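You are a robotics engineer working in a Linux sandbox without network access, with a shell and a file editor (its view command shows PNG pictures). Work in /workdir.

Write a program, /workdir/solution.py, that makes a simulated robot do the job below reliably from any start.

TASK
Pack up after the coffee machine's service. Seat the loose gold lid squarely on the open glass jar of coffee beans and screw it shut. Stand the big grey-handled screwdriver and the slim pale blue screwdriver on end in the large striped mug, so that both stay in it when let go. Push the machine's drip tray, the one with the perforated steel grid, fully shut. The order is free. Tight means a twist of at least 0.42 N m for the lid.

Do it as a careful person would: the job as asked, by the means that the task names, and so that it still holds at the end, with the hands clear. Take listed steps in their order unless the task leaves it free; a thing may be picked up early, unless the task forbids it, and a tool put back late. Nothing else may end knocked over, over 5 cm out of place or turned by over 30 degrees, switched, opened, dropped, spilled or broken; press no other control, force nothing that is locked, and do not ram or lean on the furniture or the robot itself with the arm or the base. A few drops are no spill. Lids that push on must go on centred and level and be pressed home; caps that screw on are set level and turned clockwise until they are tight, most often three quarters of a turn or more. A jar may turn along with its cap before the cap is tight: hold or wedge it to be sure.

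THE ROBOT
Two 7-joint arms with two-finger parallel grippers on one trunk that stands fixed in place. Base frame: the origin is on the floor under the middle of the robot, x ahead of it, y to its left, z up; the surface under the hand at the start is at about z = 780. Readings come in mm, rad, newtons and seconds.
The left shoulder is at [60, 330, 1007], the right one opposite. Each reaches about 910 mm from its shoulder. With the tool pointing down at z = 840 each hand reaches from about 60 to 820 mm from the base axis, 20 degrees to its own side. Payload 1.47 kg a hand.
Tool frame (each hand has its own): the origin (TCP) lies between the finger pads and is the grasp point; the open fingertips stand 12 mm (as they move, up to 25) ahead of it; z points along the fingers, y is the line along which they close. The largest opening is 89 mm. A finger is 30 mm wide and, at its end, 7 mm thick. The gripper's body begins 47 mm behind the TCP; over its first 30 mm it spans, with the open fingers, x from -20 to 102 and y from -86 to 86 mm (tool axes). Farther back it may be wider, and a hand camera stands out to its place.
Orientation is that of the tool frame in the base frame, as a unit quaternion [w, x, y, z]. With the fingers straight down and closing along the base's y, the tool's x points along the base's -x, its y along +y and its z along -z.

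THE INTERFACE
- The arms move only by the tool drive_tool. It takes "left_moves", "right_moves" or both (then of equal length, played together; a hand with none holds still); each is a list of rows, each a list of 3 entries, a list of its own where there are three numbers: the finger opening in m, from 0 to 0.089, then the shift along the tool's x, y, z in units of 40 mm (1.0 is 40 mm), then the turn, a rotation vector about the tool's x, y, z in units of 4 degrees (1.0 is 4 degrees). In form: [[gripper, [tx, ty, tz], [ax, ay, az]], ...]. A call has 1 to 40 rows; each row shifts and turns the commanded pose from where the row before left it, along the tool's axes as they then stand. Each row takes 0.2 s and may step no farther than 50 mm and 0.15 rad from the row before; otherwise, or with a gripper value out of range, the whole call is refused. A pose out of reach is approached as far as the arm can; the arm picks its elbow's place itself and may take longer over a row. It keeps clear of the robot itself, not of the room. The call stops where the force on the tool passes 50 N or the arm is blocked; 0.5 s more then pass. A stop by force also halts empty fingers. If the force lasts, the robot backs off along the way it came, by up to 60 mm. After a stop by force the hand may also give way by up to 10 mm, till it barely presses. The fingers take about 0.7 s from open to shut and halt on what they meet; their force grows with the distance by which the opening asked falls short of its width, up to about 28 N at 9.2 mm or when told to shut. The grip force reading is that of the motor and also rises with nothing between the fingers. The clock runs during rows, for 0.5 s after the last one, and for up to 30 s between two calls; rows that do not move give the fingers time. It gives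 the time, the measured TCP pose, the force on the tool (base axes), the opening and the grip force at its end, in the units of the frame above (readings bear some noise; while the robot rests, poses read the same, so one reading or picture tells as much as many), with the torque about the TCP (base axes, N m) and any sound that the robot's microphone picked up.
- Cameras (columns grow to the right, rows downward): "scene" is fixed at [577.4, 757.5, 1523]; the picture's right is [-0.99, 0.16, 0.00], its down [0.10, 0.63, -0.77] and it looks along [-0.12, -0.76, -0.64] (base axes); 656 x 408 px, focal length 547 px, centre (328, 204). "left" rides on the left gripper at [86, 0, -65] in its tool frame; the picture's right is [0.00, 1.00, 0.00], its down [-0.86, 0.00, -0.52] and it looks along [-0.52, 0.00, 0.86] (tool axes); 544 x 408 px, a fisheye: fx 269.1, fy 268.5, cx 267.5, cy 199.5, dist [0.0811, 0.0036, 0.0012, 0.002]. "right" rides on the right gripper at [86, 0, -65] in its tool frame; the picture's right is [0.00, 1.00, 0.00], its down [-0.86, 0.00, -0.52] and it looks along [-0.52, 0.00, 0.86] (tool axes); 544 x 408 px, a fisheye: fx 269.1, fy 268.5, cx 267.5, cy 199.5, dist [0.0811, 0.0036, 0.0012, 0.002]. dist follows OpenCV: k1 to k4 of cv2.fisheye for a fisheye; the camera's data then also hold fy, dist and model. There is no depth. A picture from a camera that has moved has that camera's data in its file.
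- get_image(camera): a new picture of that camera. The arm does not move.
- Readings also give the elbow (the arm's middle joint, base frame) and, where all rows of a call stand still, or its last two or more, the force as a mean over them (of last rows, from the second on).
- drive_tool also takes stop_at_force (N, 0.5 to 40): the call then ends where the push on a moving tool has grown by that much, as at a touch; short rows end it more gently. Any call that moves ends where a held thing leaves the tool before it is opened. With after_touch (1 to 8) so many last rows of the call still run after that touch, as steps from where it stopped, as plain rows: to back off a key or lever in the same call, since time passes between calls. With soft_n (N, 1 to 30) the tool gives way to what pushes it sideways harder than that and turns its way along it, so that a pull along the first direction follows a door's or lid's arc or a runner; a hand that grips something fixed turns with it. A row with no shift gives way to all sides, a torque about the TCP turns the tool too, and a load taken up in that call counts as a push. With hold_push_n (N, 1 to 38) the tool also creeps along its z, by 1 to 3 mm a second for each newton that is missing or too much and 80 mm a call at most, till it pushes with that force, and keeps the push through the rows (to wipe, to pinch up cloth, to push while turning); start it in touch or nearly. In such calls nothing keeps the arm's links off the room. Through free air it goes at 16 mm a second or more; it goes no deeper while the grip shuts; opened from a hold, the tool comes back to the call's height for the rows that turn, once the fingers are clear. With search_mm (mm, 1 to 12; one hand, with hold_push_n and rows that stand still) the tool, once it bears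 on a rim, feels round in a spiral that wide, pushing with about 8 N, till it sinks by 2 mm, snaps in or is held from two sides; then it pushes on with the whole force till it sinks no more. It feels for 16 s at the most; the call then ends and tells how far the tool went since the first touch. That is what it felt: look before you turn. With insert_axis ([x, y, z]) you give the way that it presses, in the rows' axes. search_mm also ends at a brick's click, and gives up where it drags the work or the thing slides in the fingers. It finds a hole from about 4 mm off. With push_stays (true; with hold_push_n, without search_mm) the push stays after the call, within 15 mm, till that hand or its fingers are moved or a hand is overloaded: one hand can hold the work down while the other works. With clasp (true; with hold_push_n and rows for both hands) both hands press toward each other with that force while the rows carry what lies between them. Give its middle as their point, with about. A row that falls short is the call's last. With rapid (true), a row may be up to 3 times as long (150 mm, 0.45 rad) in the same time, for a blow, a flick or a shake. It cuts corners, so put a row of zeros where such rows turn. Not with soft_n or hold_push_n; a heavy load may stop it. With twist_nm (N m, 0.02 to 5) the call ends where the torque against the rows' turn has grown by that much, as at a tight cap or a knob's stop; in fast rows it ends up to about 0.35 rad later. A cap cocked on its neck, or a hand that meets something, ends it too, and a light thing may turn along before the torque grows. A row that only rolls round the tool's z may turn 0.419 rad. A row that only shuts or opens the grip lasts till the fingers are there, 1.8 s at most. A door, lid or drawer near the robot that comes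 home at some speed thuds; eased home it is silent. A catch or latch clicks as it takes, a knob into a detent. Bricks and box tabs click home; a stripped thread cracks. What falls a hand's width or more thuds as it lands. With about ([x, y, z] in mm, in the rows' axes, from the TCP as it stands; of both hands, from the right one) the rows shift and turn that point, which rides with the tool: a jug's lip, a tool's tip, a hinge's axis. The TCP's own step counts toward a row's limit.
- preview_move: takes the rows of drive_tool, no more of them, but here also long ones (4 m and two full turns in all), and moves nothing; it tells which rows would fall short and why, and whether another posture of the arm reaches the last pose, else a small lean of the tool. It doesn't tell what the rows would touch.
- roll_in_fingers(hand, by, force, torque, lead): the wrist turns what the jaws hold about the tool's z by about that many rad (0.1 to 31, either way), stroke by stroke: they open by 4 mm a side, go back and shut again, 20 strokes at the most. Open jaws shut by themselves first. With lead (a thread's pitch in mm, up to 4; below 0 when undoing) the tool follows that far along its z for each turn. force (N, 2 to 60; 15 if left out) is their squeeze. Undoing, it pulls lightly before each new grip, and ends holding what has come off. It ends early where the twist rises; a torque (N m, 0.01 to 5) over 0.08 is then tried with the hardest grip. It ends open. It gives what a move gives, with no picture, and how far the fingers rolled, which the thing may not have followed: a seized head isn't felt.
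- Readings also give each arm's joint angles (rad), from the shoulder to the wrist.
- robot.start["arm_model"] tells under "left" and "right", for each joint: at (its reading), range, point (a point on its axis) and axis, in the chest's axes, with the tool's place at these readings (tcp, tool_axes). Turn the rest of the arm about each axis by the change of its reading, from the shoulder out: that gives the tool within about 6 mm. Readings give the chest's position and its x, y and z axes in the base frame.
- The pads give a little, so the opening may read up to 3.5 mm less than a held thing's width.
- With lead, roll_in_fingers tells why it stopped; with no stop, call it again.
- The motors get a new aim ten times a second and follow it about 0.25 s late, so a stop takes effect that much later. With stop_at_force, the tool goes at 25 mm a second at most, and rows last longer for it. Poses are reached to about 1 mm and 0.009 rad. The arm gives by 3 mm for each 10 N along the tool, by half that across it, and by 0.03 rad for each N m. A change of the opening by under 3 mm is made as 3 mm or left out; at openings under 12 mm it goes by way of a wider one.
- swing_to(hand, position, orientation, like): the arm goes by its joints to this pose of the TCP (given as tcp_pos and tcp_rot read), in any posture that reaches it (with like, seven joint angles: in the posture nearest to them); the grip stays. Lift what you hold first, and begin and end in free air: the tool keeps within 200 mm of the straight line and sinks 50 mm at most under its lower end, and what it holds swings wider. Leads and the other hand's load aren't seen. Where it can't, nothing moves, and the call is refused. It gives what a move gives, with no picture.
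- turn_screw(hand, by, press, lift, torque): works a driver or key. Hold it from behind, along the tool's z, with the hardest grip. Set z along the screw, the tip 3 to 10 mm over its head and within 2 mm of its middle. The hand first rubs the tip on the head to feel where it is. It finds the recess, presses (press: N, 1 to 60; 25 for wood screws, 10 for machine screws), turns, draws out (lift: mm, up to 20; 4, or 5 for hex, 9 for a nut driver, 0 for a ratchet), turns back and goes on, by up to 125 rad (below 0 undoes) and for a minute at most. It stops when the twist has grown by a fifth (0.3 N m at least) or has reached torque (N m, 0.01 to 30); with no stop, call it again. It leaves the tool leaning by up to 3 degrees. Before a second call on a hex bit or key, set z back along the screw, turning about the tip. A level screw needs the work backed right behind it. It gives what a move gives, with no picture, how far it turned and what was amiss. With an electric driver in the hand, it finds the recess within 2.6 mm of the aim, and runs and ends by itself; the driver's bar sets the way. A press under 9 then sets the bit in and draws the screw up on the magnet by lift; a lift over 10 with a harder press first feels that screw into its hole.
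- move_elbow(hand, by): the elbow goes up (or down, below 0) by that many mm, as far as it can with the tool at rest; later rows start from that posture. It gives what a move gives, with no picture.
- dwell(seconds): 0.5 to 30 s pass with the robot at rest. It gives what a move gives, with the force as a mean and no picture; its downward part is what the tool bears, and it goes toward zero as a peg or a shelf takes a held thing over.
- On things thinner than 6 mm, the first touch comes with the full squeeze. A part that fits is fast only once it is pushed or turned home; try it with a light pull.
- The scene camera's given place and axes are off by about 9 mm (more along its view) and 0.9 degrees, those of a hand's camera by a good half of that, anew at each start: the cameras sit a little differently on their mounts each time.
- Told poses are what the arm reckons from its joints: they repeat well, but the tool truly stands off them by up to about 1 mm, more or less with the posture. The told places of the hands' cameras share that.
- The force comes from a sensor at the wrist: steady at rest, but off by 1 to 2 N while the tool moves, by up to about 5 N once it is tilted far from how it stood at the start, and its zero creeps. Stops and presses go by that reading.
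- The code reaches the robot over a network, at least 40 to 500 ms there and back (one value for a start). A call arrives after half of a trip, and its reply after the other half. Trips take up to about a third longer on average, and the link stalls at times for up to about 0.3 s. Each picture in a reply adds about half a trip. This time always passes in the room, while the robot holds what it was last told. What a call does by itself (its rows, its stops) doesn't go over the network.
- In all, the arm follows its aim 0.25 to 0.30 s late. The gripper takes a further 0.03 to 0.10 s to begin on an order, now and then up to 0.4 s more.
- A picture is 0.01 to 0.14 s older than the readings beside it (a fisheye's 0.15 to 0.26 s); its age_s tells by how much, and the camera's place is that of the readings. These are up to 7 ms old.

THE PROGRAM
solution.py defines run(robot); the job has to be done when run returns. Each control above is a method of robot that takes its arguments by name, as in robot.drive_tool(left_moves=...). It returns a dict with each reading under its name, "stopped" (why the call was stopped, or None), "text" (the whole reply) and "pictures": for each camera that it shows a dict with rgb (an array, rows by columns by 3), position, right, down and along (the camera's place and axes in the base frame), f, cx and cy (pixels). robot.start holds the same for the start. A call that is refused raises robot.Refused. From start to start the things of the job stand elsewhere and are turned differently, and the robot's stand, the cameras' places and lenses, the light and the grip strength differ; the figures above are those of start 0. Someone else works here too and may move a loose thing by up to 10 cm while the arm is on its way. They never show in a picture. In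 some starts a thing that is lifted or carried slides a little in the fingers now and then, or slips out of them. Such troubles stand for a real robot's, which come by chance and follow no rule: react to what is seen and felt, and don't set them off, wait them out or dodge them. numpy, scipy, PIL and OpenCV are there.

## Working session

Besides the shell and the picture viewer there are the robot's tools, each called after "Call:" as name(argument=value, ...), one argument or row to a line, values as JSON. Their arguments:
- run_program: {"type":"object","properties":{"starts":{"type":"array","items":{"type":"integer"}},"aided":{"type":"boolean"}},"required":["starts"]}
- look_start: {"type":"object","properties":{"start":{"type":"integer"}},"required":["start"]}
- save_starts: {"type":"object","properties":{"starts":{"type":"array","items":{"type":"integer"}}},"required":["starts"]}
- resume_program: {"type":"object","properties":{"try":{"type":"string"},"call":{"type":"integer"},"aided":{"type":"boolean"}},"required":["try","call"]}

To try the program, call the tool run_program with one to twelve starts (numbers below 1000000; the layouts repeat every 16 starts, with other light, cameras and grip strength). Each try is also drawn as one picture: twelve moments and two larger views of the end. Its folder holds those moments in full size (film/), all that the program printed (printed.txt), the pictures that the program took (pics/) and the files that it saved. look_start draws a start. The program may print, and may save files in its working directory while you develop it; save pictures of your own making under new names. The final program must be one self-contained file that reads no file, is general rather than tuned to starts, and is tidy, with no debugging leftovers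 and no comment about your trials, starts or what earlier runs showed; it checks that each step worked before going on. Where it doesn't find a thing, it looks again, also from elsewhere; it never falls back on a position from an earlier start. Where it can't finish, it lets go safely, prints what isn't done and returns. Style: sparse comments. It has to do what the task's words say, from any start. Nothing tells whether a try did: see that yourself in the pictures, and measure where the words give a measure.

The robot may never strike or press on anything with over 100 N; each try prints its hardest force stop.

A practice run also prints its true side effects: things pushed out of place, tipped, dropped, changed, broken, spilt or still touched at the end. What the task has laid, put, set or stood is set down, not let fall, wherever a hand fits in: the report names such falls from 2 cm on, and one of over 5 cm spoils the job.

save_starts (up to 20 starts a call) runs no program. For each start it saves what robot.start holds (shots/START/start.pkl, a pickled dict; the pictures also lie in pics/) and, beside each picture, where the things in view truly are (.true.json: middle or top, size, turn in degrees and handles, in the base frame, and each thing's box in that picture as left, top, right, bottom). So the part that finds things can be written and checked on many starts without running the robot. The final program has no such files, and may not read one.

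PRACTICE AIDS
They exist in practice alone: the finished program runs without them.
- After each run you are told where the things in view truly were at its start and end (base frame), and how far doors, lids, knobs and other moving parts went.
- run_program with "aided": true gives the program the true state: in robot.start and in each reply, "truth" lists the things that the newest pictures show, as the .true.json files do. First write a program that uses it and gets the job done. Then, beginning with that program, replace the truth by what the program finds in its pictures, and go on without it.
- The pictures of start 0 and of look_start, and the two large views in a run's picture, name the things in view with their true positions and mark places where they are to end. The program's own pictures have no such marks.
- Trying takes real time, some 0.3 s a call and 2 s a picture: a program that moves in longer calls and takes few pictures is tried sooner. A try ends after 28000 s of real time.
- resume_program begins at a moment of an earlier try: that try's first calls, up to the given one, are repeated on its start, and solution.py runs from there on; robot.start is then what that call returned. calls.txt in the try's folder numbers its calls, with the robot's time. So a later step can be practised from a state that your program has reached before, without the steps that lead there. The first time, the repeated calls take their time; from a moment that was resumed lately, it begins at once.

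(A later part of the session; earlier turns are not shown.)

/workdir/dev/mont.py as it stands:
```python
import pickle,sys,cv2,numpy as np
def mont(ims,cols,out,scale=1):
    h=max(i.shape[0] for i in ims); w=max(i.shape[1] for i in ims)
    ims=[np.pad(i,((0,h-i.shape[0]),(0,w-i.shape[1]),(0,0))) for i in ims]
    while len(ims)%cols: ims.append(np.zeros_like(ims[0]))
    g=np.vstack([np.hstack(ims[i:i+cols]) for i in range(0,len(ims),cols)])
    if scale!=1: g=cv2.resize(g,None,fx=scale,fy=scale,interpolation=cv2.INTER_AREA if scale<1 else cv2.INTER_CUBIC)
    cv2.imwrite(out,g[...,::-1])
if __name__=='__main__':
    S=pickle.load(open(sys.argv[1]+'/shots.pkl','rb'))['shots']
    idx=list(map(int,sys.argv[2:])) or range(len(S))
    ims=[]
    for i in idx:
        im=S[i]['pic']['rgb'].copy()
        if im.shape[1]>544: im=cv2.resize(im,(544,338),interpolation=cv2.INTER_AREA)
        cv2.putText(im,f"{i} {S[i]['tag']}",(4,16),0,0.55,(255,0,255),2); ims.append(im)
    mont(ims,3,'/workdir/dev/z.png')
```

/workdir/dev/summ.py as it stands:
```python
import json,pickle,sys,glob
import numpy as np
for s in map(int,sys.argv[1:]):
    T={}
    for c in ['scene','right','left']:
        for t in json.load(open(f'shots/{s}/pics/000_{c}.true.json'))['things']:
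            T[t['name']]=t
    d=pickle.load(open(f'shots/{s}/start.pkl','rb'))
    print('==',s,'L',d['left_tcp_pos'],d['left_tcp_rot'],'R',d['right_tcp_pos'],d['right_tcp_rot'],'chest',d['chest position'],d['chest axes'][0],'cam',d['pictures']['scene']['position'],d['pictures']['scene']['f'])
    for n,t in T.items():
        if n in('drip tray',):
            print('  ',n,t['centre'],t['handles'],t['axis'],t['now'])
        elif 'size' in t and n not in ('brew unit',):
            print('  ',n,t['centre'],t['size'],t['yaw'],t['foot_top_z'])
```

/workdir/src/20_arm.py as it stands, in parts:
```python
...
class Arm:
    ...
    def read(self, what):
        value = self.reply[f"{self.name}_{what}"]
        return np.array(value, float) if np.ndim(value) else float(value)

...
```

```bash
cd /workdir && ls runs/010_start6 runs/010_start6/film; python3 dev/summ.py 0 1 2 3 4 5 6 7 8 9 10 11 12 13 14 15 | grep -E '==|jar|  lid|mug' | cut -c1-200
```

```text
runs/010_start6:
calls.txt
film
film.png
log.txt
pics
printed.txt
shots.pkl
solution.py

runs/010_start6/film:
00_0s.png
01_12s.png
02_32s.png
03_47s.png
04_64s.png
05_83s.png
06_91s.png
07_107s.png
08_122s.png
09_137s.png
10_163s.png
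11_177s.png
== 0 L [333.6, 204.2, 1182.7] [0.0, 0.001, 1.0, 0.0] R [482.6, -94.3, 1158.5] [0.001, 0.001, 1.0, 0.001] chest [-0.0, -0.1, 1007.0] [1.0, -0.0004, 0.0] cam [ 577.4  757.5 1523. ] 546.7
   bean jar [405.0, 309.0, 839.0] [84.0, 84.0, 118.0] 6.0 [780.0, 898.0]
   striped mug [586.0, -9.0, 825.0] [113.0, 80.0, 91.0] -149.0 [780.0, 871.0]
== 1 L [418.4, 197.8, 1087.8] [0.0, 0.0, 1.0, 0.0] R [377.0, -106.7, 1085.5] [0.0, 0.0, 1.0, 0.0] chest [-0.1, -0.1, 1006.9] [1.0, 0.0, 0.0] cam [ 605.9  641.3 1511.8] 560.5
   bean jar [551.0, 151.0, 839.0] [84.0, 84.0, 118.0] 24.0 [780.0, 898.0]
   striped mug [636.0, -9.0, 825.0] [113.0, 80.0, 91.0] -149.0 [780.0, 871.0]
   lid [430.0, 170.0, 787.0] [72.0, 71.0, 15.0] -180.0 [780.0, 795.0]
== 2 L [345.0, 185.7, 1178.5] [0.0, 0.0, 1.0, 0.0] R [383.3, -76.7, 1137.5] [0.0, -0.001, 1.0, -0.001] chest [0.1, 0.1, 1007.1] [1.0, 0.0, 0.0] cam [ 615.1  595.2 1693.6] 456.9
   bean jar [473.0, 342.0, 839.0] [84.0, 84.0, 118.0] -176.0 [780.0, 898.0]
   striped mug [586.0, -59.0, 825.0] [113.0, 80.0, 91.0] -149.0 [780.0, 871.0]
   lid [380.0, 120.0, 787.0] [72.0, 71.0, 15.0] -180.0 [780.0, 795.0]
== 3 L [328.2, 213.8, 1178.5] [0.0, 0.0, 1.0, 0.0] R [380.0, -98.2, 1137.1] [0.0, 0.0, 1.0, 0.0] chest [-0.0, -0.0, 1007.2] [1.0, 0.0, 0.0] cam [ 752.6  662.5 1679.6] 470.2
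   bean jar [416.0, 428.0, 839.0] [84.0, 84.0, 118.0] -69.0 [780.0, 898.0]
   striped mug [536.0, -9.0, 825.0] [113.0, 80.0, 91.0] -149.0 [780.0, 871.0]
== 4 L [347.3, 306.3, 1103.1] [0.0, 0.0, 1.0, 0.0] R [318.6, -34.7, 1138.0] [0.0, -0.001, 1.0, 0.0] chest [0.0, 0.0, 1007.0] [1.0, 0.0, 0.0] cam [ 498.8  683.6 1612.5] 500.6
   bean jar [353.0, 341.0, 839.0] [84.0, 84.0, 118.0] -54.0 [780.0, 898.0]
   striped mug [536.0, 41.0, 825.0] [113.0, 80.0, 91.0] -149.0 [780.0, 871.0]
   lid [330.0, 220.0, 787.0] [72.0, 71.0, 15.0] -180.0 [780.0, 795.0]
== 5 L [340.6, 192.2, 1121.5] [-0.001, 0.001, 1.0, 0.0] R [530.5, -78.0, 1093.2] [0.001, 0.001, 1.0, 0.0] chest [0.0, -0.0, 1007.0] [1.0, -0.0004, 0.0] cam [ 466.2  620.6 1685.9] 523.6
   bean jar [307.0, 271.0, 839.0] [84.0, 84.0, 118.0] -162.0 [780.0, 898.0]
   striped mug [586.0, -9.0, 825.0] [113.0, 80.0, 91.0] -149.0 [780.0, 871.0]
== 6 L [319.1, 225.8, 1150.9] [-0.001, 0.001, 1.0, -0.001] R [460.7, -37.4, 1127.2] [-0.001, 0.0, 1.0, -0.001] chest [0.1, -0.1, 1006.9] [1.0, -0.0004, 0.0] cam [ 573.4  661.8 1661. ] 477.7
   bean jar [284.0, 346.0, 839.0] [84.0, 84.0, 118.0] 17.0 [780.0, 898.0]
   striped mug [536.0, 41.0, 825.0] [113.0, 80.0, 91.0] -149.0 [780.0, 871.0]
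== 7 L [342.6, 189.6, 1165.8] [0.0, 0.0, 1.0, 0.0] R [383.0, -82.1, 1097.7] [0.0, 0.0, 1.0, 0.0] chest [0.1, -0.0, 1007.0] [1.0, -0.0004, 0.0] cam [ 496.5  525.7 1673.5] 516.8
   bean jar [442.0, 240.0, 839.0] [84.0, 84.0, 118.0] 69.0 [780.0, 898.0]
   striped mug [536.0, -9.0, 825.0] [113.0, 80.0, 91.0] -149.0 [780.0, 871.0]
   lid [330.0, 170.0, 787.0] [72.0, 71.0, 15.0] 180.0 [780.0, 795.0]
== 8 L [328.1, 213.6, 1138.6] [0.0, 0.001, 1.0, 0.0] R [318.7, -35.2, 1156.8] [0.0, 0.0, 1.0, 0.0] chest [-0.0, -0.1, 1007.1] [1.0, -0.0004, 0.0] cam [ 690.3  686.1 1607.2] 508.2
   bean jar [550.0, 330.0, 839.0] [84.0, 84.0, 118.0] -81.0 [780.0, 898.0]
   striped mug [586.0, 41.0, 825.0] [113.0, 80.0, 91.0] -149.0 [780.0, 871.0]
   lid [380.0, 220.0, 787.0] [72.0, 71.0, 15.0] 180.0 [780.0, 795.0]
== 9 L [429.4, 236.2, 1084.3] [0.0, 0.001, 1.0, -0.002] R [380.8, -93.5, 1166.1] [0.0, 0.001, 1.0, 0.0] chest [0.1, -0.1, 1007.0] [1.0, -0.0004, 0.0] cam [ 705.2  830.8 1397.2] 542.1
   bean jar [407.0, 328.0, 839.0] [84.0, 84.0, 118.0] -5.0 [780.0, 898.0]
   striped mug [586.0, -9.0, 825.0] [113.0, 80.0, 91.0] -149.0 [780.0, 871.0]
   lid [380.0, 170.0, 787.0] [72.0, 71.0, 15.0] 180.0 [780.0, 795.0]
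== 10 L [310.1, 239.7, 1178.7] [-0.001, -0.003, 1.0, -0.003] R [386.2, -62.8, 1153.8] [0.001, 0.0, 1.0, 0.0] chest [0.1, -0.1, 1006.7] [1.0, -0.0004, 0.0] cam [ 535.3  624.5 1729.8] 441.1
   bean jar [498.0, 406.0, 839.0] [84.0, 84.0, 118.0] 179.0 [780.0, 898.0]
   striped mug [586.0, -9.0, 825.0] [113.0, 80.0, 91.0] -149.0 [780.0, 871.0]
   lid [380.0, 170.0, 787.0] [72.0, 71.0, 15.0] 180.0 [780.0, 795.0]
== 11 L [342.6, 189.6, 1158.2] [0.0, 0.0, 1.0, 0.0] R [379.3, -97.1, 1094.1] [0.0, 0.0, 1.0, 0.0] chest [0.0, 0.1, 1007.0] [1.0, 0.0, 0.0] cam [ 692.3  703.1 1423.3] 518.9
   bean jar [475.0, 180.0, 839.0] [84.0, 84.0, 118.0] -115.0 [780.0, 898.0]
   striped mug [536.0, -9.0, 825.0] [113.0, 80.0, 91.0] -149.0 [780.0, 871.0]
== 12 L [461.6, 335.4, 1121.1] [0.0, 0.001, 1.0, 0.0] R [372.2, -121.7, 1129.6] [0.0, 0.001, 1.0, 0.001] chest [-0.1, 0.2, 1006.8] [1.0, -0.0004, 0.0] cam [ 705.8  590.1 1666.5] 479.0
   bean jar [444.0, 348.0, 839.0] [84.0, 84.0, 118.0] 91.0 [780.0, 898.0]
   striped mug [586.0, -9.0, 825.0] [113.0, 80.0, 91.0] -149.0 [780.0, 871.0]
   lid [380.0, 170.0, 787.0] [72.0, 71.0, 15.0] 180.0 [780.0, 795.0]
== 13 L [379.3, 264.3, 1105.8] [0.0, 0.001, 1.0, 0.0] R [371.3, -123.9, 1143.7] [0.0, 0.0, 1.0, 0.0] chest [0.0, 0.0, 1007.0] [1.0, -0.0004, 0.0] cam [ 502.  1049.  1738.5] 560.5
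   bean jar [441.0, 340.0, 839.0] [84.0, 84.0, 118.0] -162.0 [780.0, 898.0]
   striped mug [636.0, -9.0, 825.0] [113.0, 80.0, 91.0] -149.0 [780.0, 871.0]
   lid [430.0, 170.0, 787.0] [72.0, 71.0, 15.0] 180.0 [780.0, 795.0]
== 14 L [358.0, 159.4, 1134.7] [0.0, -0.001, 1.0, 0.0] R [375.4, -112.9, 1148.1] [0.001, -0.001, 1.0, 0.0] chest [0.2, -0.1, 1006.9] [1.0, 0.0, 0.0] cam [ 754.4  563.2 1689.2] 472.3
   bean jar [428.0, 345.0, 839.0] [84.0, 84.0, 118.0] -56.0 [780.0, 898.0]
   striped mug [586.0, -59.0, 825.0] [113.0, 80.0, 91.0] -149.0 [780.0, 871.0]
   lid [380.0, 120.0, 787.0] [72.0, 71.0, 15.0] -180.0 [780.0, 795.0]
== 15 L [356.3, 162.7, 1165.5] [0.0, 0.0, 1.0, 0.0] R [378.9, -96.4, 1083.6] [-0.001, 0.0, 1.0, 0.0] chest [0.1, -0.0, 1006.9] [1.0, -0.0004, 0.0] cam [ 560.2  635.9 1604.2] 490.3
   bean jar [467.0, 278.0, 839.0] [84.0, 84.0, 118.0] 21.0 [780.0, 898.0]
   striped mug [586.0, -59.0, 825.0] [113.0, 80.0, 91.0] -149.0 [780.0, 871.0]
   lid [380.0, 120.0, 787.0] [72.0, 71.0, 15.0] 180.0 [780.0, 795.0]
```

```bash
cd /workdir && grep -v ' pic ' runs/010_start1/log.txt | cut -c1-200 | sed -n 24,75p; for s in 1 2 3 5 10; do echo == $s; grep '#' runs/010_start$s/log.txt | grep -v -E 'lid|tip' | uniq | cut -c5-80 | tr '\n' ';' ; echo; done
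```

```text
   # bean jar [551.0, 151.0, 839.0] 24.0 0
34 61.9 lid/move l [551.2, 150.5, 954.6] F [-0.4, 0.5, 0.0] T [-0.07, -0.08, -0.01] gap 71.2 27.5 q [0.5, 0.2, -0.1, 1.8, 0.0, 1.1, 2.2]
   # bean jar [551.0, 151.0, 839.0] 24.0 0
   # lid [551.0, 151.0, 942.0] 89.0 1
37 63.6 lid/settle/move l [551.1, 150.6, 925.8] F [-0.4, 0.3, 0.1] T [-0.04, -0.07, 0.0] gap 71.2 28.1 q [0.5, 0.2, -0.1, 1.9, 0.0, 1.0, 2.2]
38 66.4 lid/feel l [550.9, 151.0, 909.7] F [0.2, 0.4, 0.4] T [-0.06, 0.1, -0.01] gap 71.2 28.0 q [0.5, 0.2, -0.1, 1.9, 0.0, 1.0, 2.2] stopped in row 11 (left hand): the force on the tool changed by as
   # lid [551.0, 151.0, 897.0] 89.0 1
40 67.9 lid/grip l [550.9, 151.0, 909.7] F [0.2, 0.1, -0.4] T [0.0, 0.02, -0.01] gap 82.1 0.1 q [0.5, 0.2, -0.1, 1.9, 0.0, 1.0, 2.2]
41 72.4 lid/move r [351.1, -59.8, 1039.9] F [-0.4, -0.1, 0.4] T [-0.07, -0.02, -0.06] gap 88.7 0.0 q [0.9, -0.6, -0.6, 2.7, 1.4, 1.0, -2.2]
42 74.7 lid/move r [501.8, 47.6, 918.0] F [-0.6, 0.3, 0.8] T [-0.14, 0.03, -0.1] gap 88.7 0.0 q [1.1, 0.3, -0.6, 2.4, 2.4, 1.1, -2.7]
44 76.3 lid/move r [501.3, 48.0, 858.2] F [-0.1, 0.3, 0.5] T [-0.1, 0.03, -0.03] gap 88.7 0.1 q [1.1, 0.5, -0.6, 2.4, 2.5, 1.2, -2.7]
45 77.8 lid/settle/move r [529.2, 105.9, 847.2] F [-0.4, 0.5, 0.6] T [-0.12, 0.03, -0.09] gap 88.7 0.0 q [1.1, 0.6, -0.5, 2.1, 2.6, 1.1, -2.7]
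47 81.5 lid/feel r [548.5, 145.2, 839.6] F [-0.4, 0.4, 0.5] T [-0.1, 0.01, -0.08] gap 88.7 0.0 q [1.1, 0.7, -0.5, 2.0, 2.6, 1.1, -2.6]
48 83.3 lid/grip r [548.6, 144.9, 839.6] F [-0.4, 0.3, 0.4] T [-0.09, 0.01, -0.05] gap 82.1 27.8 q [1.1, 0.7, -0.5, 2.0, 2.6, 1.1, -2.6]
   # bean jar [552.0, 152.0, 839.0] 24.0 0
51 85.4 lid/grip l [551.3, 151.2, 910.6] F [2.7, 0.2, 1.8] T [-0.01, -0.02, -0.01] gap 71.2 27.8 q [0.5, 0.2, -0.1, 1.9, 0.0, 1.0, 2.2]
52 89.8 lid l [551.3, 151.2, 909.3] F [-0.1, 1.1, 4.6] T [0.0, -0.01, 0.07] gap 71.2 28.3 q [0.3, 0.2, 0.0, 1.9, -0.0, 1.0, 0.7]
   # lid [552.0, 151.0, 896.0] -1.0 0
54 91.8 lid/grip l [551.3, 151.2, 909.3] F [0.1, 0.0, 0.1] T [0.0, 0.01, 0.0] gap 82.1 0.1 q [0.3, 0.2, 0.0, 1.9, -0.0, 1.0, 0.7]
55 95.4 lid/move l [551.4, 151.1, 908.3] F [-0.1, 0.5, 0.4] T [-0.07, -0.02, -0.01] gap 82.1 0.1 q [0.5, 0.2, -0.1, 1.9, 0.0, 1.0, 2.2]
56 97.5 lid/grip l [551.4, 151.3, 909.0] F [2.4, 0.1, 2.0] T [-0.01, -0.1, -0.01] gap 71.2 27.9 q [0.5, 0.2, -0.1, 1.9, 0.0, 1.0, 2.2]
57 102.0 lid l [551.4, 151.4, 908.0] F [0.5, 0.5, 4.5] T [0.0, 0.04, 0.07] gap 71.2 27.8 q [0.3, 0.2, 0.0, 1.9, -0.0, 1.0, 0.7]
   # lid [552.0, 151.0, 895.0] -90.0 0
59 103.8 lid/grip l [551.4, 151.4, 908.1] F [-0.2, 0.1, 0.0] T [-0.02, -0.03, 0.0] gap 82.5 0.0 q [0.3, 0.2, 0.0, 1.9, -0.0, 1.0, 0.7]
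60 107.5 lid/move l [550.9, 150.7, 906.0] F [0.3, 0.0, 0.2] T [0.0, 0.03, -0.01] gap 82.5 0.0 q [0.4, 0.2, -0.1, 1.9, 0.0, 1.0, 2.2]
61 109.0 lid/grip l [551.5, 151.2, 906.9] F [2.7, 0.3, 1.4] T [0.0, -0.16, -0.01] gap 71.2 27.9 q [0.4, 0.2, -0.1, 1.9, 0.0, 1.0, 2.2]
62 112.7 lid l [550.9, 151.3, 906.1] F [0.2, 0.4, 1.7] T [0.01, -0.07, -0.28] gap 71.2 28.0 q [0.3, 0.2, 0.0, 1.9, -0.0, 1.0, 1.1] stopped in row 16 (left hand): the torque grew by the amount asked; t
   # lid [551.0, 151.0, 894.0] -159.0 0
64 114.2 lid l [551.2, 151.3, 906.1] F [0.5, -0.8, -0.1] T [0.05, 0.02, 0.29] gap 71.2 27.9 q [0.3, 0.2, 0.0, 1.9, -0.0, 1.0, 1.0]
65 115.4 lid l [551.2, 151.3, 906.1] F [0.2, 0.2, 0.1] T [-0.05, -0.02, 0.31] gap 71.2 27.9 q [0.3, 0.2, 0.0, 1.9, -0.0, 1.0, 1.0]
66 116.7 lid l [551.3, 151.3, 906.1] F [0.3, 0.1, -0.1] T [-0.05, 0.02, 0.43] gap 71.2 27.4 q [0.3, 0.2, 0.0, 1.9, -0.0, 1.0, 1.0]
67 118.0 lid l [551.3, 151.3, 906.1] F [-0.1, -0.3, -0.2] T [0.0, -0.03, 0.49] gap 71.2 27.5 q [0.3, 0.2, 0.0, 1.9, -0.0, 1.0, 0.9]
68 119.3 lid l [551.3, 151.3, 906.0] F [0.1, -0.1, 0.1] T [-0.02, 0.01, 0.54] gap 71.2 27.3 q [0.3, 0.2, 0.0, 1.9, -0.0, 1.0, 0.9]
69 120.6 lid l [551.3, 151.4, 906.0] F [-0.1, -0.5, 0.2] T [-0.01, 0.01, 0.64] gap 71.2 27.6 q [0.3, 0.2, 0.0, 1.9, -0.0, 1.0, 0.8]
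71 122.3 lid/grip l [551.3, 151.4, 906.0] F [0.1, 0.3, -0.1] T [-0.03, 0.0, 0.0] gap 88.7 0.0 q [0.3, 0.2, 0.0, 1.9, -0.0, 1.0, 0.8]
72 123.6 lid/grip r [548.0, 144.9, 839.9] F [-0.2, 0.2, 0.5] T [-0.1, 0.02, -0.04] gap 88.7 0.1 q [1.1, 0.7, -0.5, 2.0, 2.6, 1.1, -2.6]
73 125.0 lid/move l [550.7, 151.2, 985.9] F [-0.1, 0.6, -0.2] T [-0.1, -0.03, -0.01] gap 88.7 0.0 q [0.3, 0.2, 0.0, 1.8, -0.0, 1.2, 0.8]
   # lid [551.0, 152.0, 894.0] -171.0 0
75 128.0 lid/move r [501.0, 48.0, 858.6] F [0.0, 0.5, 0.6] T [-0.12, 0.03, -0.03] gap 88.7 0.1 q [1.0, 0.5, -0.5, 2.4, 2.5, 1.2, -2.7]
76 129.4 lid/move r [500.1, 47.4, 918.6] F [0.0, 0.6, 0.5] T [-0.11, 0.02, -0.03] gap 88.7 0.0 q [1.1, 0.3, -0.6, 2.4, 2.4, 1.0, -2.7]
77 131.7 lid/move r [350.2, -59.8, 1039.6] F [-0.9, 0.1, 0.6] T [-0.11, -0.03, -0.12] gap 88.7 0.0 q [0.9, -0.6, -0.6, 2.7, 1.4, 1.0, -2.2]
78 136.2 lid/move r [300.4, -249.5, 1060.4] F [0.3, -0.2, 0.1] T [0.03, 0.05, 0.0] gap 88.7 0.1 q [0.6, -0.8, -0.2, 2.4, -0.2, 1.5, -2.6]
79 138.5 driver/move l [628.1, 143.9, 980.5] F [0.4, 0.9, 0.6] T [-0.11, 0.07, -0.08] gap 88.7 0.0 q [0.3, 0.1, 0.0, 2.0, -0.4, 0.5, 0.6]
   # blue screwdriver [738.0, 144.0, 787.0] -172.0 0
81 140.6 driver/move l [684.6, 136.2, 870.8] F [0.2, 0.6, 0.4] T [-0.06, 0.04, -0.05] gap 36.9 0.1 q [0.4, 0.5, -0.1, 1.9, -0.5, 0.4, 0.9]
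   # blue screwdriver [738.0, 144.0, 787.0] -172.0 0
83 142.0 driver/settle/move l [684.1, 136.0, 836.8] F [1.9, 0.7, 2.9] T [-0.09, 0.43, -0.05] gap 36.9 0.0 q [0.4, 0.5, -0.1, 1.9, -0.6, 0.3, 1.0]
84 143.3 driver/settle/move l [684.1, 136.2, 836.6] F [1.5, 0.0, 2.7] T [-0.04, 0.37, 0.01] gap 36.9 0.0 q [0.4, 0.5, -0.1, 1.9, -0.6, 0.3, 1.0]
85 144.6 driver/settle/move l [684.4, 136.3, 835.8] F [1.9, -0.2, 3.2] T [-0.02, 0.46, 0.03] gap 36.9 0.1 q [0.4, 0.5, -0.1, 1.9, -0.6, 0.3, 1.0]
87 147.7 driver/feel l [683.7, 137.0, 809.7] F [0.6, 0.9, 0.5] T [-0.1, 0.1, -0.08] gap 36.9 0.0 q [0.4, 0.6, -0.2, 1.9, -0.6, 0.2, 1.0]
88 149.2 driver/grip l [683.9, 137.1, 810.0] F [0.7, 1.1, 0.7] T [-0.09, 0.04, -0.07] gap 16.0 28.3 q [0.5, 0.6, -0.2, 1.9, -0.6, 0.3, 1.0]
90 151.1 driver/move l [683.8, 137.2, 839.4] F [0.3, 0.8, 0.0] T [-0.09, 0.04, -0.07] gap 16.0 28.0 q [0.4, 0.5, -0.1, 1.9, -0.6, 0.3, 1.0]
== 1
 bean jar [551.0, 151.0, 839.0] 24.0 0; bean jar [552.0, 152.0, 839.0] 24.0 0; blue screwdriver [738.0, 144.0, 787.0] -172.0 0; blue screwdriver [737.0, 144.0, 946.0] -172.0 0; striped mug [636.0, -9.0, 825.0] -149.0 0; blue screwdriver [658.0, -16.0, 963.0] -61.0 75; blue screwdriver [648.0, 2.0, 849.0] -58.0 79; blue screwdriver [653.0, -2.0, 838.0] -55.0 54; striped mug [636.0, -9.0, 825.0] -149.0 0; grey screwdriver [849.0, 170.0, 791.0] -178.0 0; grey screwdriver [849.0, 170.0, 950.0] -178.0 0; striped mug [636.0, -9.0, 825.0] -149.0 0; grey screwdriver [673.0, 19.0, 1005.0] 20.0 85; grey screwdriver [676.0, 20.0, 878.0] 20.0 81; grey screwdriver [679.0, 16.0, 872.0] 18.0 53; striped mug [636.0, -9.0, 825.0] -149.0 0;
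== 2
 bean jar [473.0, 342.0, 839.0] -176.0 0; bean jar [474.0, 341.0, 839.0] -178.0 0; blue screwdriver [688.0, 94.0, 787.0] -172.0 0; blue screwdriver [688.0, 94.0, 947.0] -172.0 0; striped mug [586.0, -59.0, 825.0] -149.0 0; blue screwdriver [608.0, -66.0, 962.0] -59.0 75; blue screwdriver [597.0, -48.0, 849.0] -59.0 80; blue screwdriver [600.0, -54.0, 838.0] -61.0 54; striped mug [586.0, -59.0, 825.0] -149.0 0; grey screwdriver [799.0, 120.0, 791.0] -178.0 0; grey screwdriver [799.0, 120.0, 951.0] -178.0 0; striped mug [586.0, -59.0, 825.0] -149.0 0; grey screwdriver [622.0, -31.0, 1005.0] 20.0 85; grey screwdriver [625.0, -30.0, 878.0] 21.0 81; grey screwdriver [629.0, -34.0, 872.0] 17.0 54; striped mug [586.0, -59.0, 825.0] -149.0 0;
== 3
 bean jar [416.0, 428.0, 839.0] -69.0 0; bean jar [416.0, 429.0, 839.0] -68.0 0; blue screwdriver [638.0, 144.0, 787.0] -172.0 0; blue screwdriver [637.0, 144.0, 947.0] -172.0 0; striped mug [536.0, -9.0, 825.0] -149.0 0; blue screwdriver [561.0, -18.0, 962.0] -67.0 83; blue screwdriver [551.0, 0.0, 849.0] -70.0 85; blue screwdriver [547.0, -5.0, 838.0] -69.0 99; striped mug [536.0, -9.0, 825.0] -149.0 0; grey screwdriver [749.0, 170.0, 791.0] -178.0 0; grey screwdriver [748.0, 170.0, 950.0] -178.0 0; striped mug [536.0, -9.0, 825.0] -149.0 0; grey screwdriver [573.0, 18.0, 1006.0] 20.0 85; grey screwdriver [576.0, 19.0, 878.0] 20.0 81; grey screwdriver [580.0, 15.0, 872.0] 16.0 53; striped mug [536.0, -9.0, 825.0] -149.0 0;
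== 5
 bean jar [307.0, 271.0, 839.0] -162.0 0; blue screwdriver [688.0, 144.0, 787.0] -172.0 0; blue screwdriver [688.0, 144.0, 947.0] -171.0 0; striped mug [586.0, -9.0, 825.0] -149.0 0; blue screwdriver [609.0, -17.0, 964.0] -59.0 76; blue screwdriver [598.0, 2.0, 849.0] -57.0 79; blue screwdriver [609.0, 4.0, 838.0] -43.0 100; striped mug [586.0, -9.0, 825.0] -149.0 0; grey screwdriver [799.0, 170.0, 791.0] -178.0 0; grey screwdriver [798.0, 170.0, 950.0] -178.0 0; striped mug [586.0, -9.0, 825.0] -149.0 0; grey screwdriver [624.0, 18.0, 1007.0] 19.0 87; grey screwdriver [627.0, 18.0, 878.0] 20.0 88; grey screwdriver [627.0, 20.0, 873.0] 22.0 90; grey screwdriver [627.0, 20.0, 873.0] 23.0 88; striped mug [587.0, -9.0, 825.0] -150.0 0;
== 10
 bean jar [498.0, 406.0, 839.0] 179.0 0; bean jar [499.0, 406.0, 839.0] 178.0 0; blue screwdriver [688.0, 144.0, 787.0] -172.0 0; blue screwdriver [688.0, 144.0, 947.0] -170.0 0; striped mug [586.0, -9.0, 825.0] -149.0 0; blue screwdriver [606.0, -19.0, 961.0] -54.0 76; blue screwdriver [596.0, -2.0, 849.0] -51.0 79; blue screwdriver [607.0, 4.0, 839.0] -33.0 120; striped mug [586.0, -9.0, 825.0] -149.0 0; grey screwdriver [799.0, 170.0, 791.0] -178.0 0; grey screwdriver [799.0, 168.0, 951.0] -178.0 0; striped mug [586.0, -9.0, 825.0] -149.0 0; grey screwdriver [621.0, 15.0, 1005.0] 20.0 85; grey screwdriver [623.0, 17.0, 882.0] 19.0 81; grey screwdriver [622.0, 24.0, 876.0] 25.0 99; grey screwdriver [611.0, 31.0, 872.0] 62.0 115; striped mug [586.0, -9.0, 825.0] -149.0 0;
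```

View /workdir/dev/m_scene0.png

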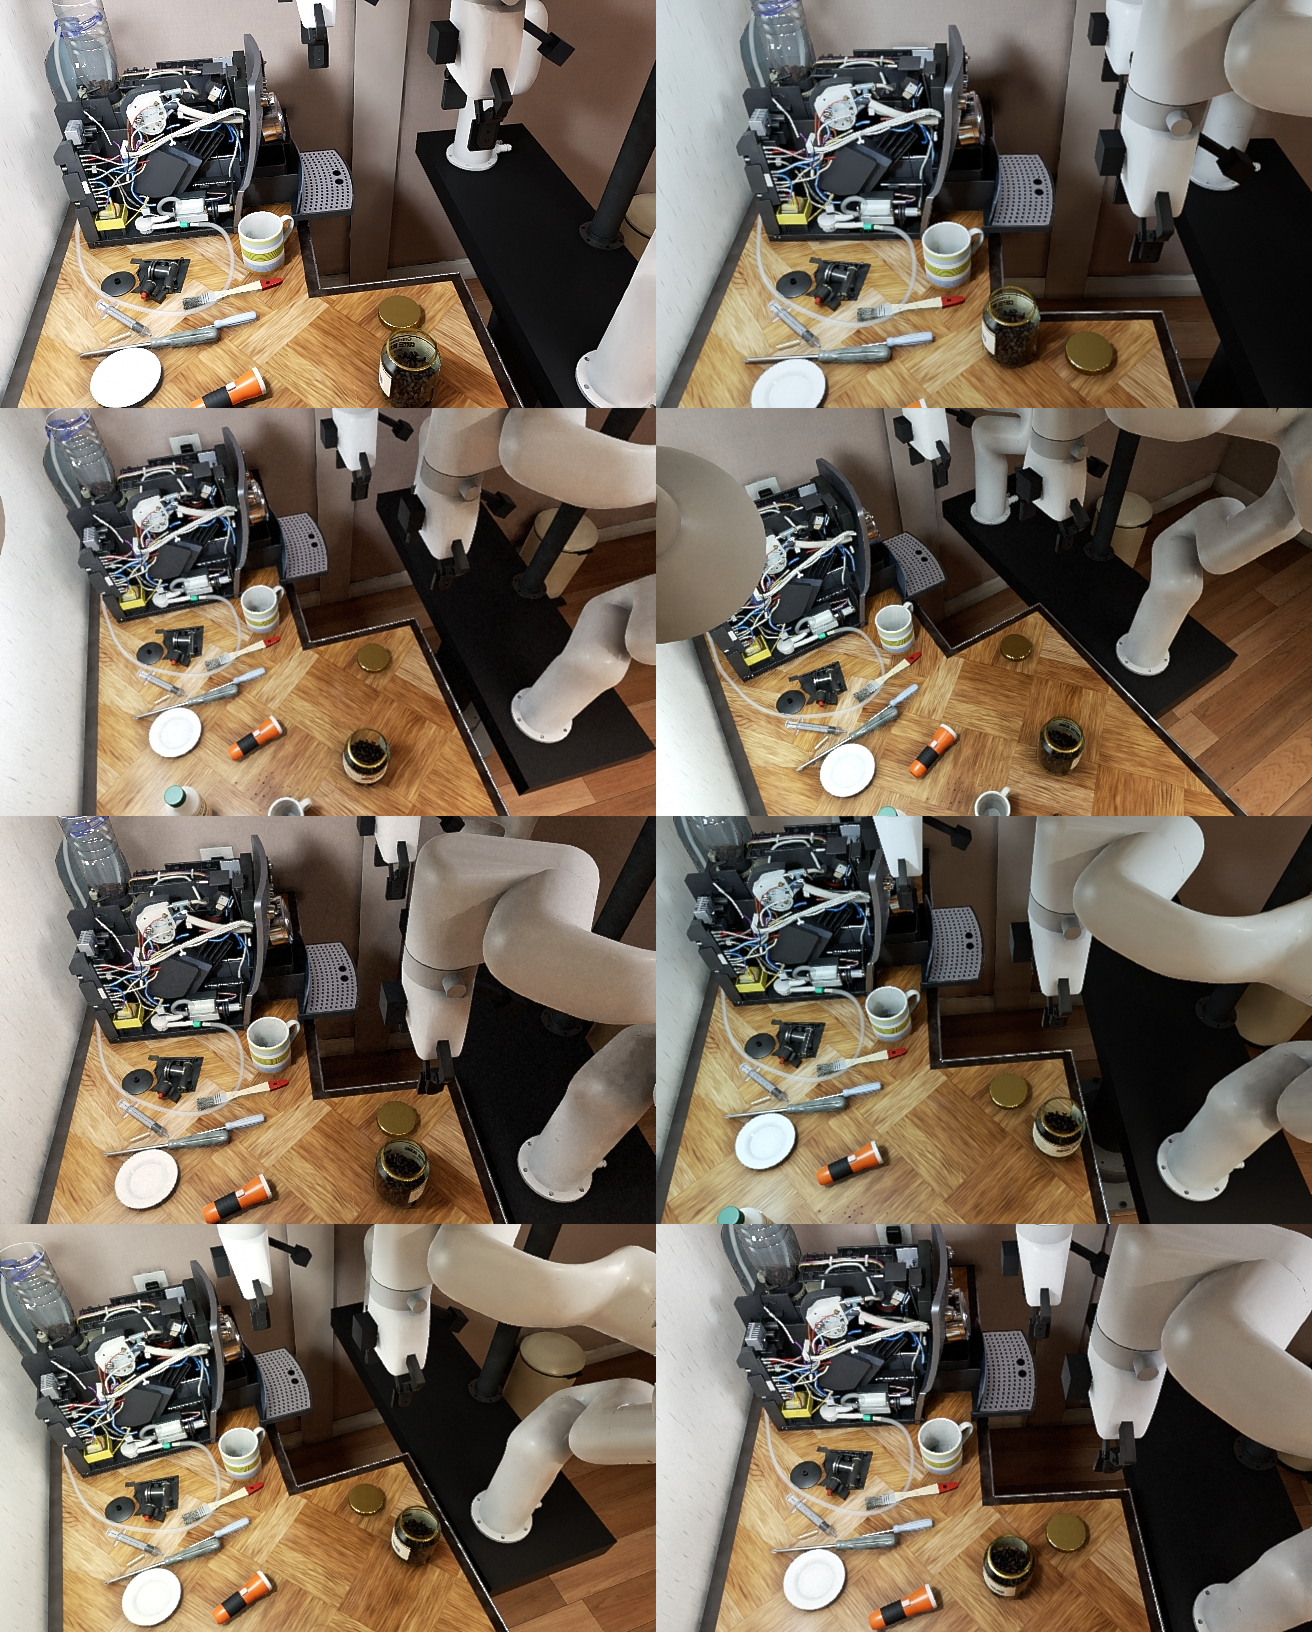

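```bash
cd /workdir && cat > dev/ld.py <<'E'
import pickle,glob,cv2,numpy as np,sys
sys.path.insert(0,'/workdir/dev')
from mont import mont
def load(run):
    d=glob.glob(f'/workdir/runs/{run}')[0]
    S=pickle.load(open(d+'/shots.pkl','rb'))['shots']
    for s in S:
        if s['pic']['rgb'] is None:
            s['pic']['rgb']=cv2.imread(f"{d}/pics/{s['n']:03d}_{s['cam']}.png")[...,::-1].copy()
    return S
def label(im,t):
    im=np.ascontiguousarray(im); cv2.putText(im,str(t),(4,16),0,0.5,(255,0,255),2); return im
if __name__=='__main__':
    S=load(sys.argv[1]); idx=list(map(int,sys.argv[2:]))
    if not idx:
        for i,s in enumerate(S): print(i,s['n'],s['cam'],s['tag'])
    else:
        ims=[]
        for i in idx:
            im=S[i]['pic']['rgb'].copy()
            if im.shape[1]>544: im=cv2.resize(im,(544,338),interpolation=cv2.INTER_AREA)
            ims.append(label(im,f"{i} {S[i]['tag']}"))
        mont(ims,3,'/workdir/dev/z.png')
E
python3 dev/ld.py 010_start2 | tr '\n' ';'; python3 dev/ld.py 010_start2 0 1 2 3 4 5 6 8 9 10 12 13
```

```text
[ WARN:0@0.032] global loadsave.cpp:275 findDecoder imread_('/workdir/runs/010_start2/pics/011_right.png'): can't open/read file: check file path/integrity
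Traceback (most recent call last):
  File "/workdir/dev/ld.py", line 14, in <module>
    S=load(sys.argv[1]); idx=list(map(int,sys.argv[2:]))
  File "/workdir/dev/ld.py", line 9, in load
    s['pic']['rgb']=cv2.imread(f"{d}/pics/{s['n']:03d}_{s['cam']}.png")[...,::-1].copy()
                    ~~~~~~~~~~~~~~~~~~~~~~~~~~~~~~~~~~~~~~~~~~~~~~~~~~~^^^^^^^^^^
TypeError: 'NoneType' object is not subscriptable
[ WARN:0@0.024] global loadsave.cpp:275 findDecoder imread_('/workdir/runs/010_start2/pics/011_right.png'): can't open/read file: check file path/integrity
Traceback (most recent call last):
  File "/workdir/dev/ld.py", line 14, in <module>
    S=load(sys.argv[1]); idx=list(map(int,sys.argv[2:]))
  File "/workdir/dev/ld.py", line 9, in load
    s['pic']['rgb']=cv2.imread(f"{d}/pics/{s['n']:03d}_{s['cam']}.png")[...,::-1].copy()
                    ~~~~~~~~~~~~~~~~~~~~~~~~~~~~~~~~~~~~~~~~~~~~~~~~~~~^^^^^^^^^^
TypeError: 'NoneType' object is not subscriptable
```

View /workdir/dev/z.png

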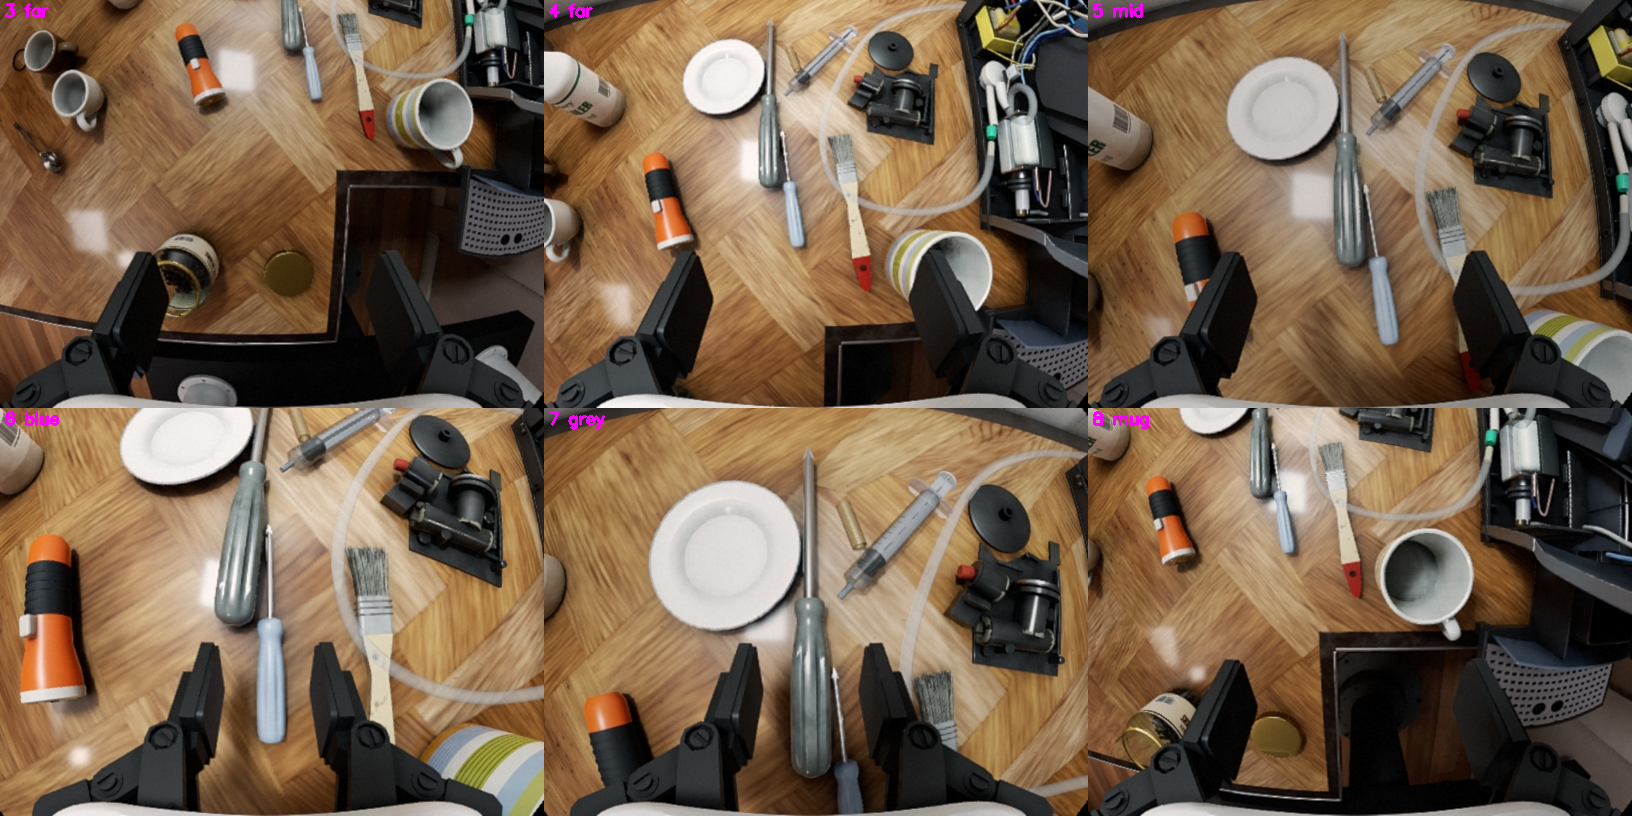

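```bash
cd /workdir && ls runs/010_start2/pics | grep png | tr '\n' ' '; grep ' pic ' runs/010_start2/log.txt | head -12; head -20 runs/010_start2/calls.txt; du -sh runs/010_start2; df -h /workdir | tail -1
```

```text
000_left.png 000_right.png 000_scene.png 002_right.png 004_right.png 014_right.png 017_left.png 020_left.png 022_left.png 025_left.png 026_left.png 029_left.png 031_left.png 036_left.png 038_left.png 041_left.png 043_left.png 044_left.png 049_left.png 054_right.png 058_right.png 062_left.png 063_scene.png 067_left.png 074_left.png 081_left.png 089_scene.png 093_left.png 101_left.png 103_left.png 108_left.png 111_left.png 113_left.png 116_left.png 118_left.png 119_scene.png 121_left.png 122_scene.png 127_left.png 128_scene.png 130_left.png 133_left.png 134_left.png 135_scene.png 137_left.png 139_left.png 143_left.png 146_left.png 148_left.png 150_left.png 153_left.png 154_scene.png 156_left.png 157_scene.png 161_left.png 162_scene.png 164_left.png 167_left.png 168_left.png 169_scene.png 171_left.png 172_scene.png 2 pic 0 right tray/snap
4 pic 1 right tray/snap
11 pic 2 right tray/snap
14 pic 3 left survey/snap
16 pic 4 left survey/snap
18 pic 5 left survey/snap
20 pic 6 left survey/snap
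21 pic 7 left lid/truth/snap
23 pic 8 left lid/truth/snap
25 pic 9 left lid/truth/snap
29 pic 10 left lid/snap
31 pic 11 left lid/snap
1 1.8 s drive_tool
2 1.9 s get_image
3 3.5 s drive_tool
4 3.6 s get_image
5 5.3 s drive_tool
6 7.1 s drive_tool
7 11.1 s drive_tool
8 14.7 s drive_tool
9 15.9 s drive_tool
10 17.9 s drive_tool
11 18.0 s get_image
12 19.6 s drive_tool
13 21.7 s drive_tool
14 21.8 s get_image
15 25.4 s drive_tool
16 25.6 s get_image
17 29.3 s drive_tool
18 29.4 s get_image
19 32.8 s drive_tool
20 32.9 s get_image
29M	runs/010_start2
/dev/vda        252G  1.7G   80G   3% /
```

```bash
cd /workdir && python3 - <<'E'
s=open('dev/ld.py').read()
s=s.replace("""    for s in S:
        if s['pic']['rgb'] is None:
            s['pic']['rgb']=cv2.imread(f"{d}/pics/{s['n']:03d}_{s['cam']}.png")[...,::-1].copy()
""","""    F=[f for f in sorted(glob.glob(d+'/pics/*.png'),key=lambda f:int(f.split('/')[-1].split('_')[0])) if '/000_' not in f]
    for s,f in zip(S,F[len(F)-len(S):]):
        assert s['cam'] in f.split('/')[-1]
        s['file']=f
        if s['pic']['rgb'] is None: s['pic']['rgb']=cv2.imread(f)[...,::-1].copy()
""")
open('dev/ld.py','w').write(s)
E
python3 dev/ld.py 010_start2 | tr '\n' ';'; python3 dev/ld.py 010_start2 0 1 2 3 4 5 6 8 9 10 12 13
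```

```text
0 2 right tray/snap;1 4 right tray/snap;2 11 right tray/snap;3 14 left survey/snap;4 16 left survey/snap;5 18 left survey/snap;6 20 left survey/snap;7 21 left lid/truth/snap;8 23 left lid/truth/snap;9 25 left lid/truth/snap;10 29 left lid/snap;11 31 left lid/snap;12 33 left lid/truth/snap;13 35 left lid/truth/snap;14 36 left lid/truth/snap;15 40 left lid/truth/snap;16 44 right lid/snap;17 47 right lid/snap;18 50 left lid/truth/snap;19 51 scene lid/snap;20 54 left lid/truth/snap;21 59 left lid/truth/snap;22 64 left lid/truth/snap;23 71 scene lid/snap;24 75 left lid/truth/snap;25 81 left spot/truth/snap;26 83 left spot/truth/snap;27 87 left driver/snap;28 90 left driver/snap;29 92 left driver/snap;30 94 left driver/truth/snap;31 96 left driver/truth/snap;32 97 scene driver/snap;33 99 left driver/truth/snap;34 100 scene driver/snap;35 104 left driver/truth/snap;36 105 scene driver/snap;37 107 left driver/truth/snap;38 110 left driver/truth/snap;39 111 left driver/truth/snap;40 112 scene driver/snap;41 114 left spot/truth/snap;42 116 left spot/truth/snap;43 119 left driver/snap;44 122 left driver/snap;45 124 left driver/snap;46 126 left driver/truth/snap;47 128 left driver/truth/snap;48 129 scene driver/snap;49 131 left driver/truth/snap;50 132 scene driver/snap;51 136 left driver/truth/snap;52 137 scene driver/snap;53 139 left driver/truth/snap;54 142 left driver/truth/snap;55 143 left driver/truth/snap;56 144 scene driver/snap;57 146 left snap;58 147 scene snap;
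```

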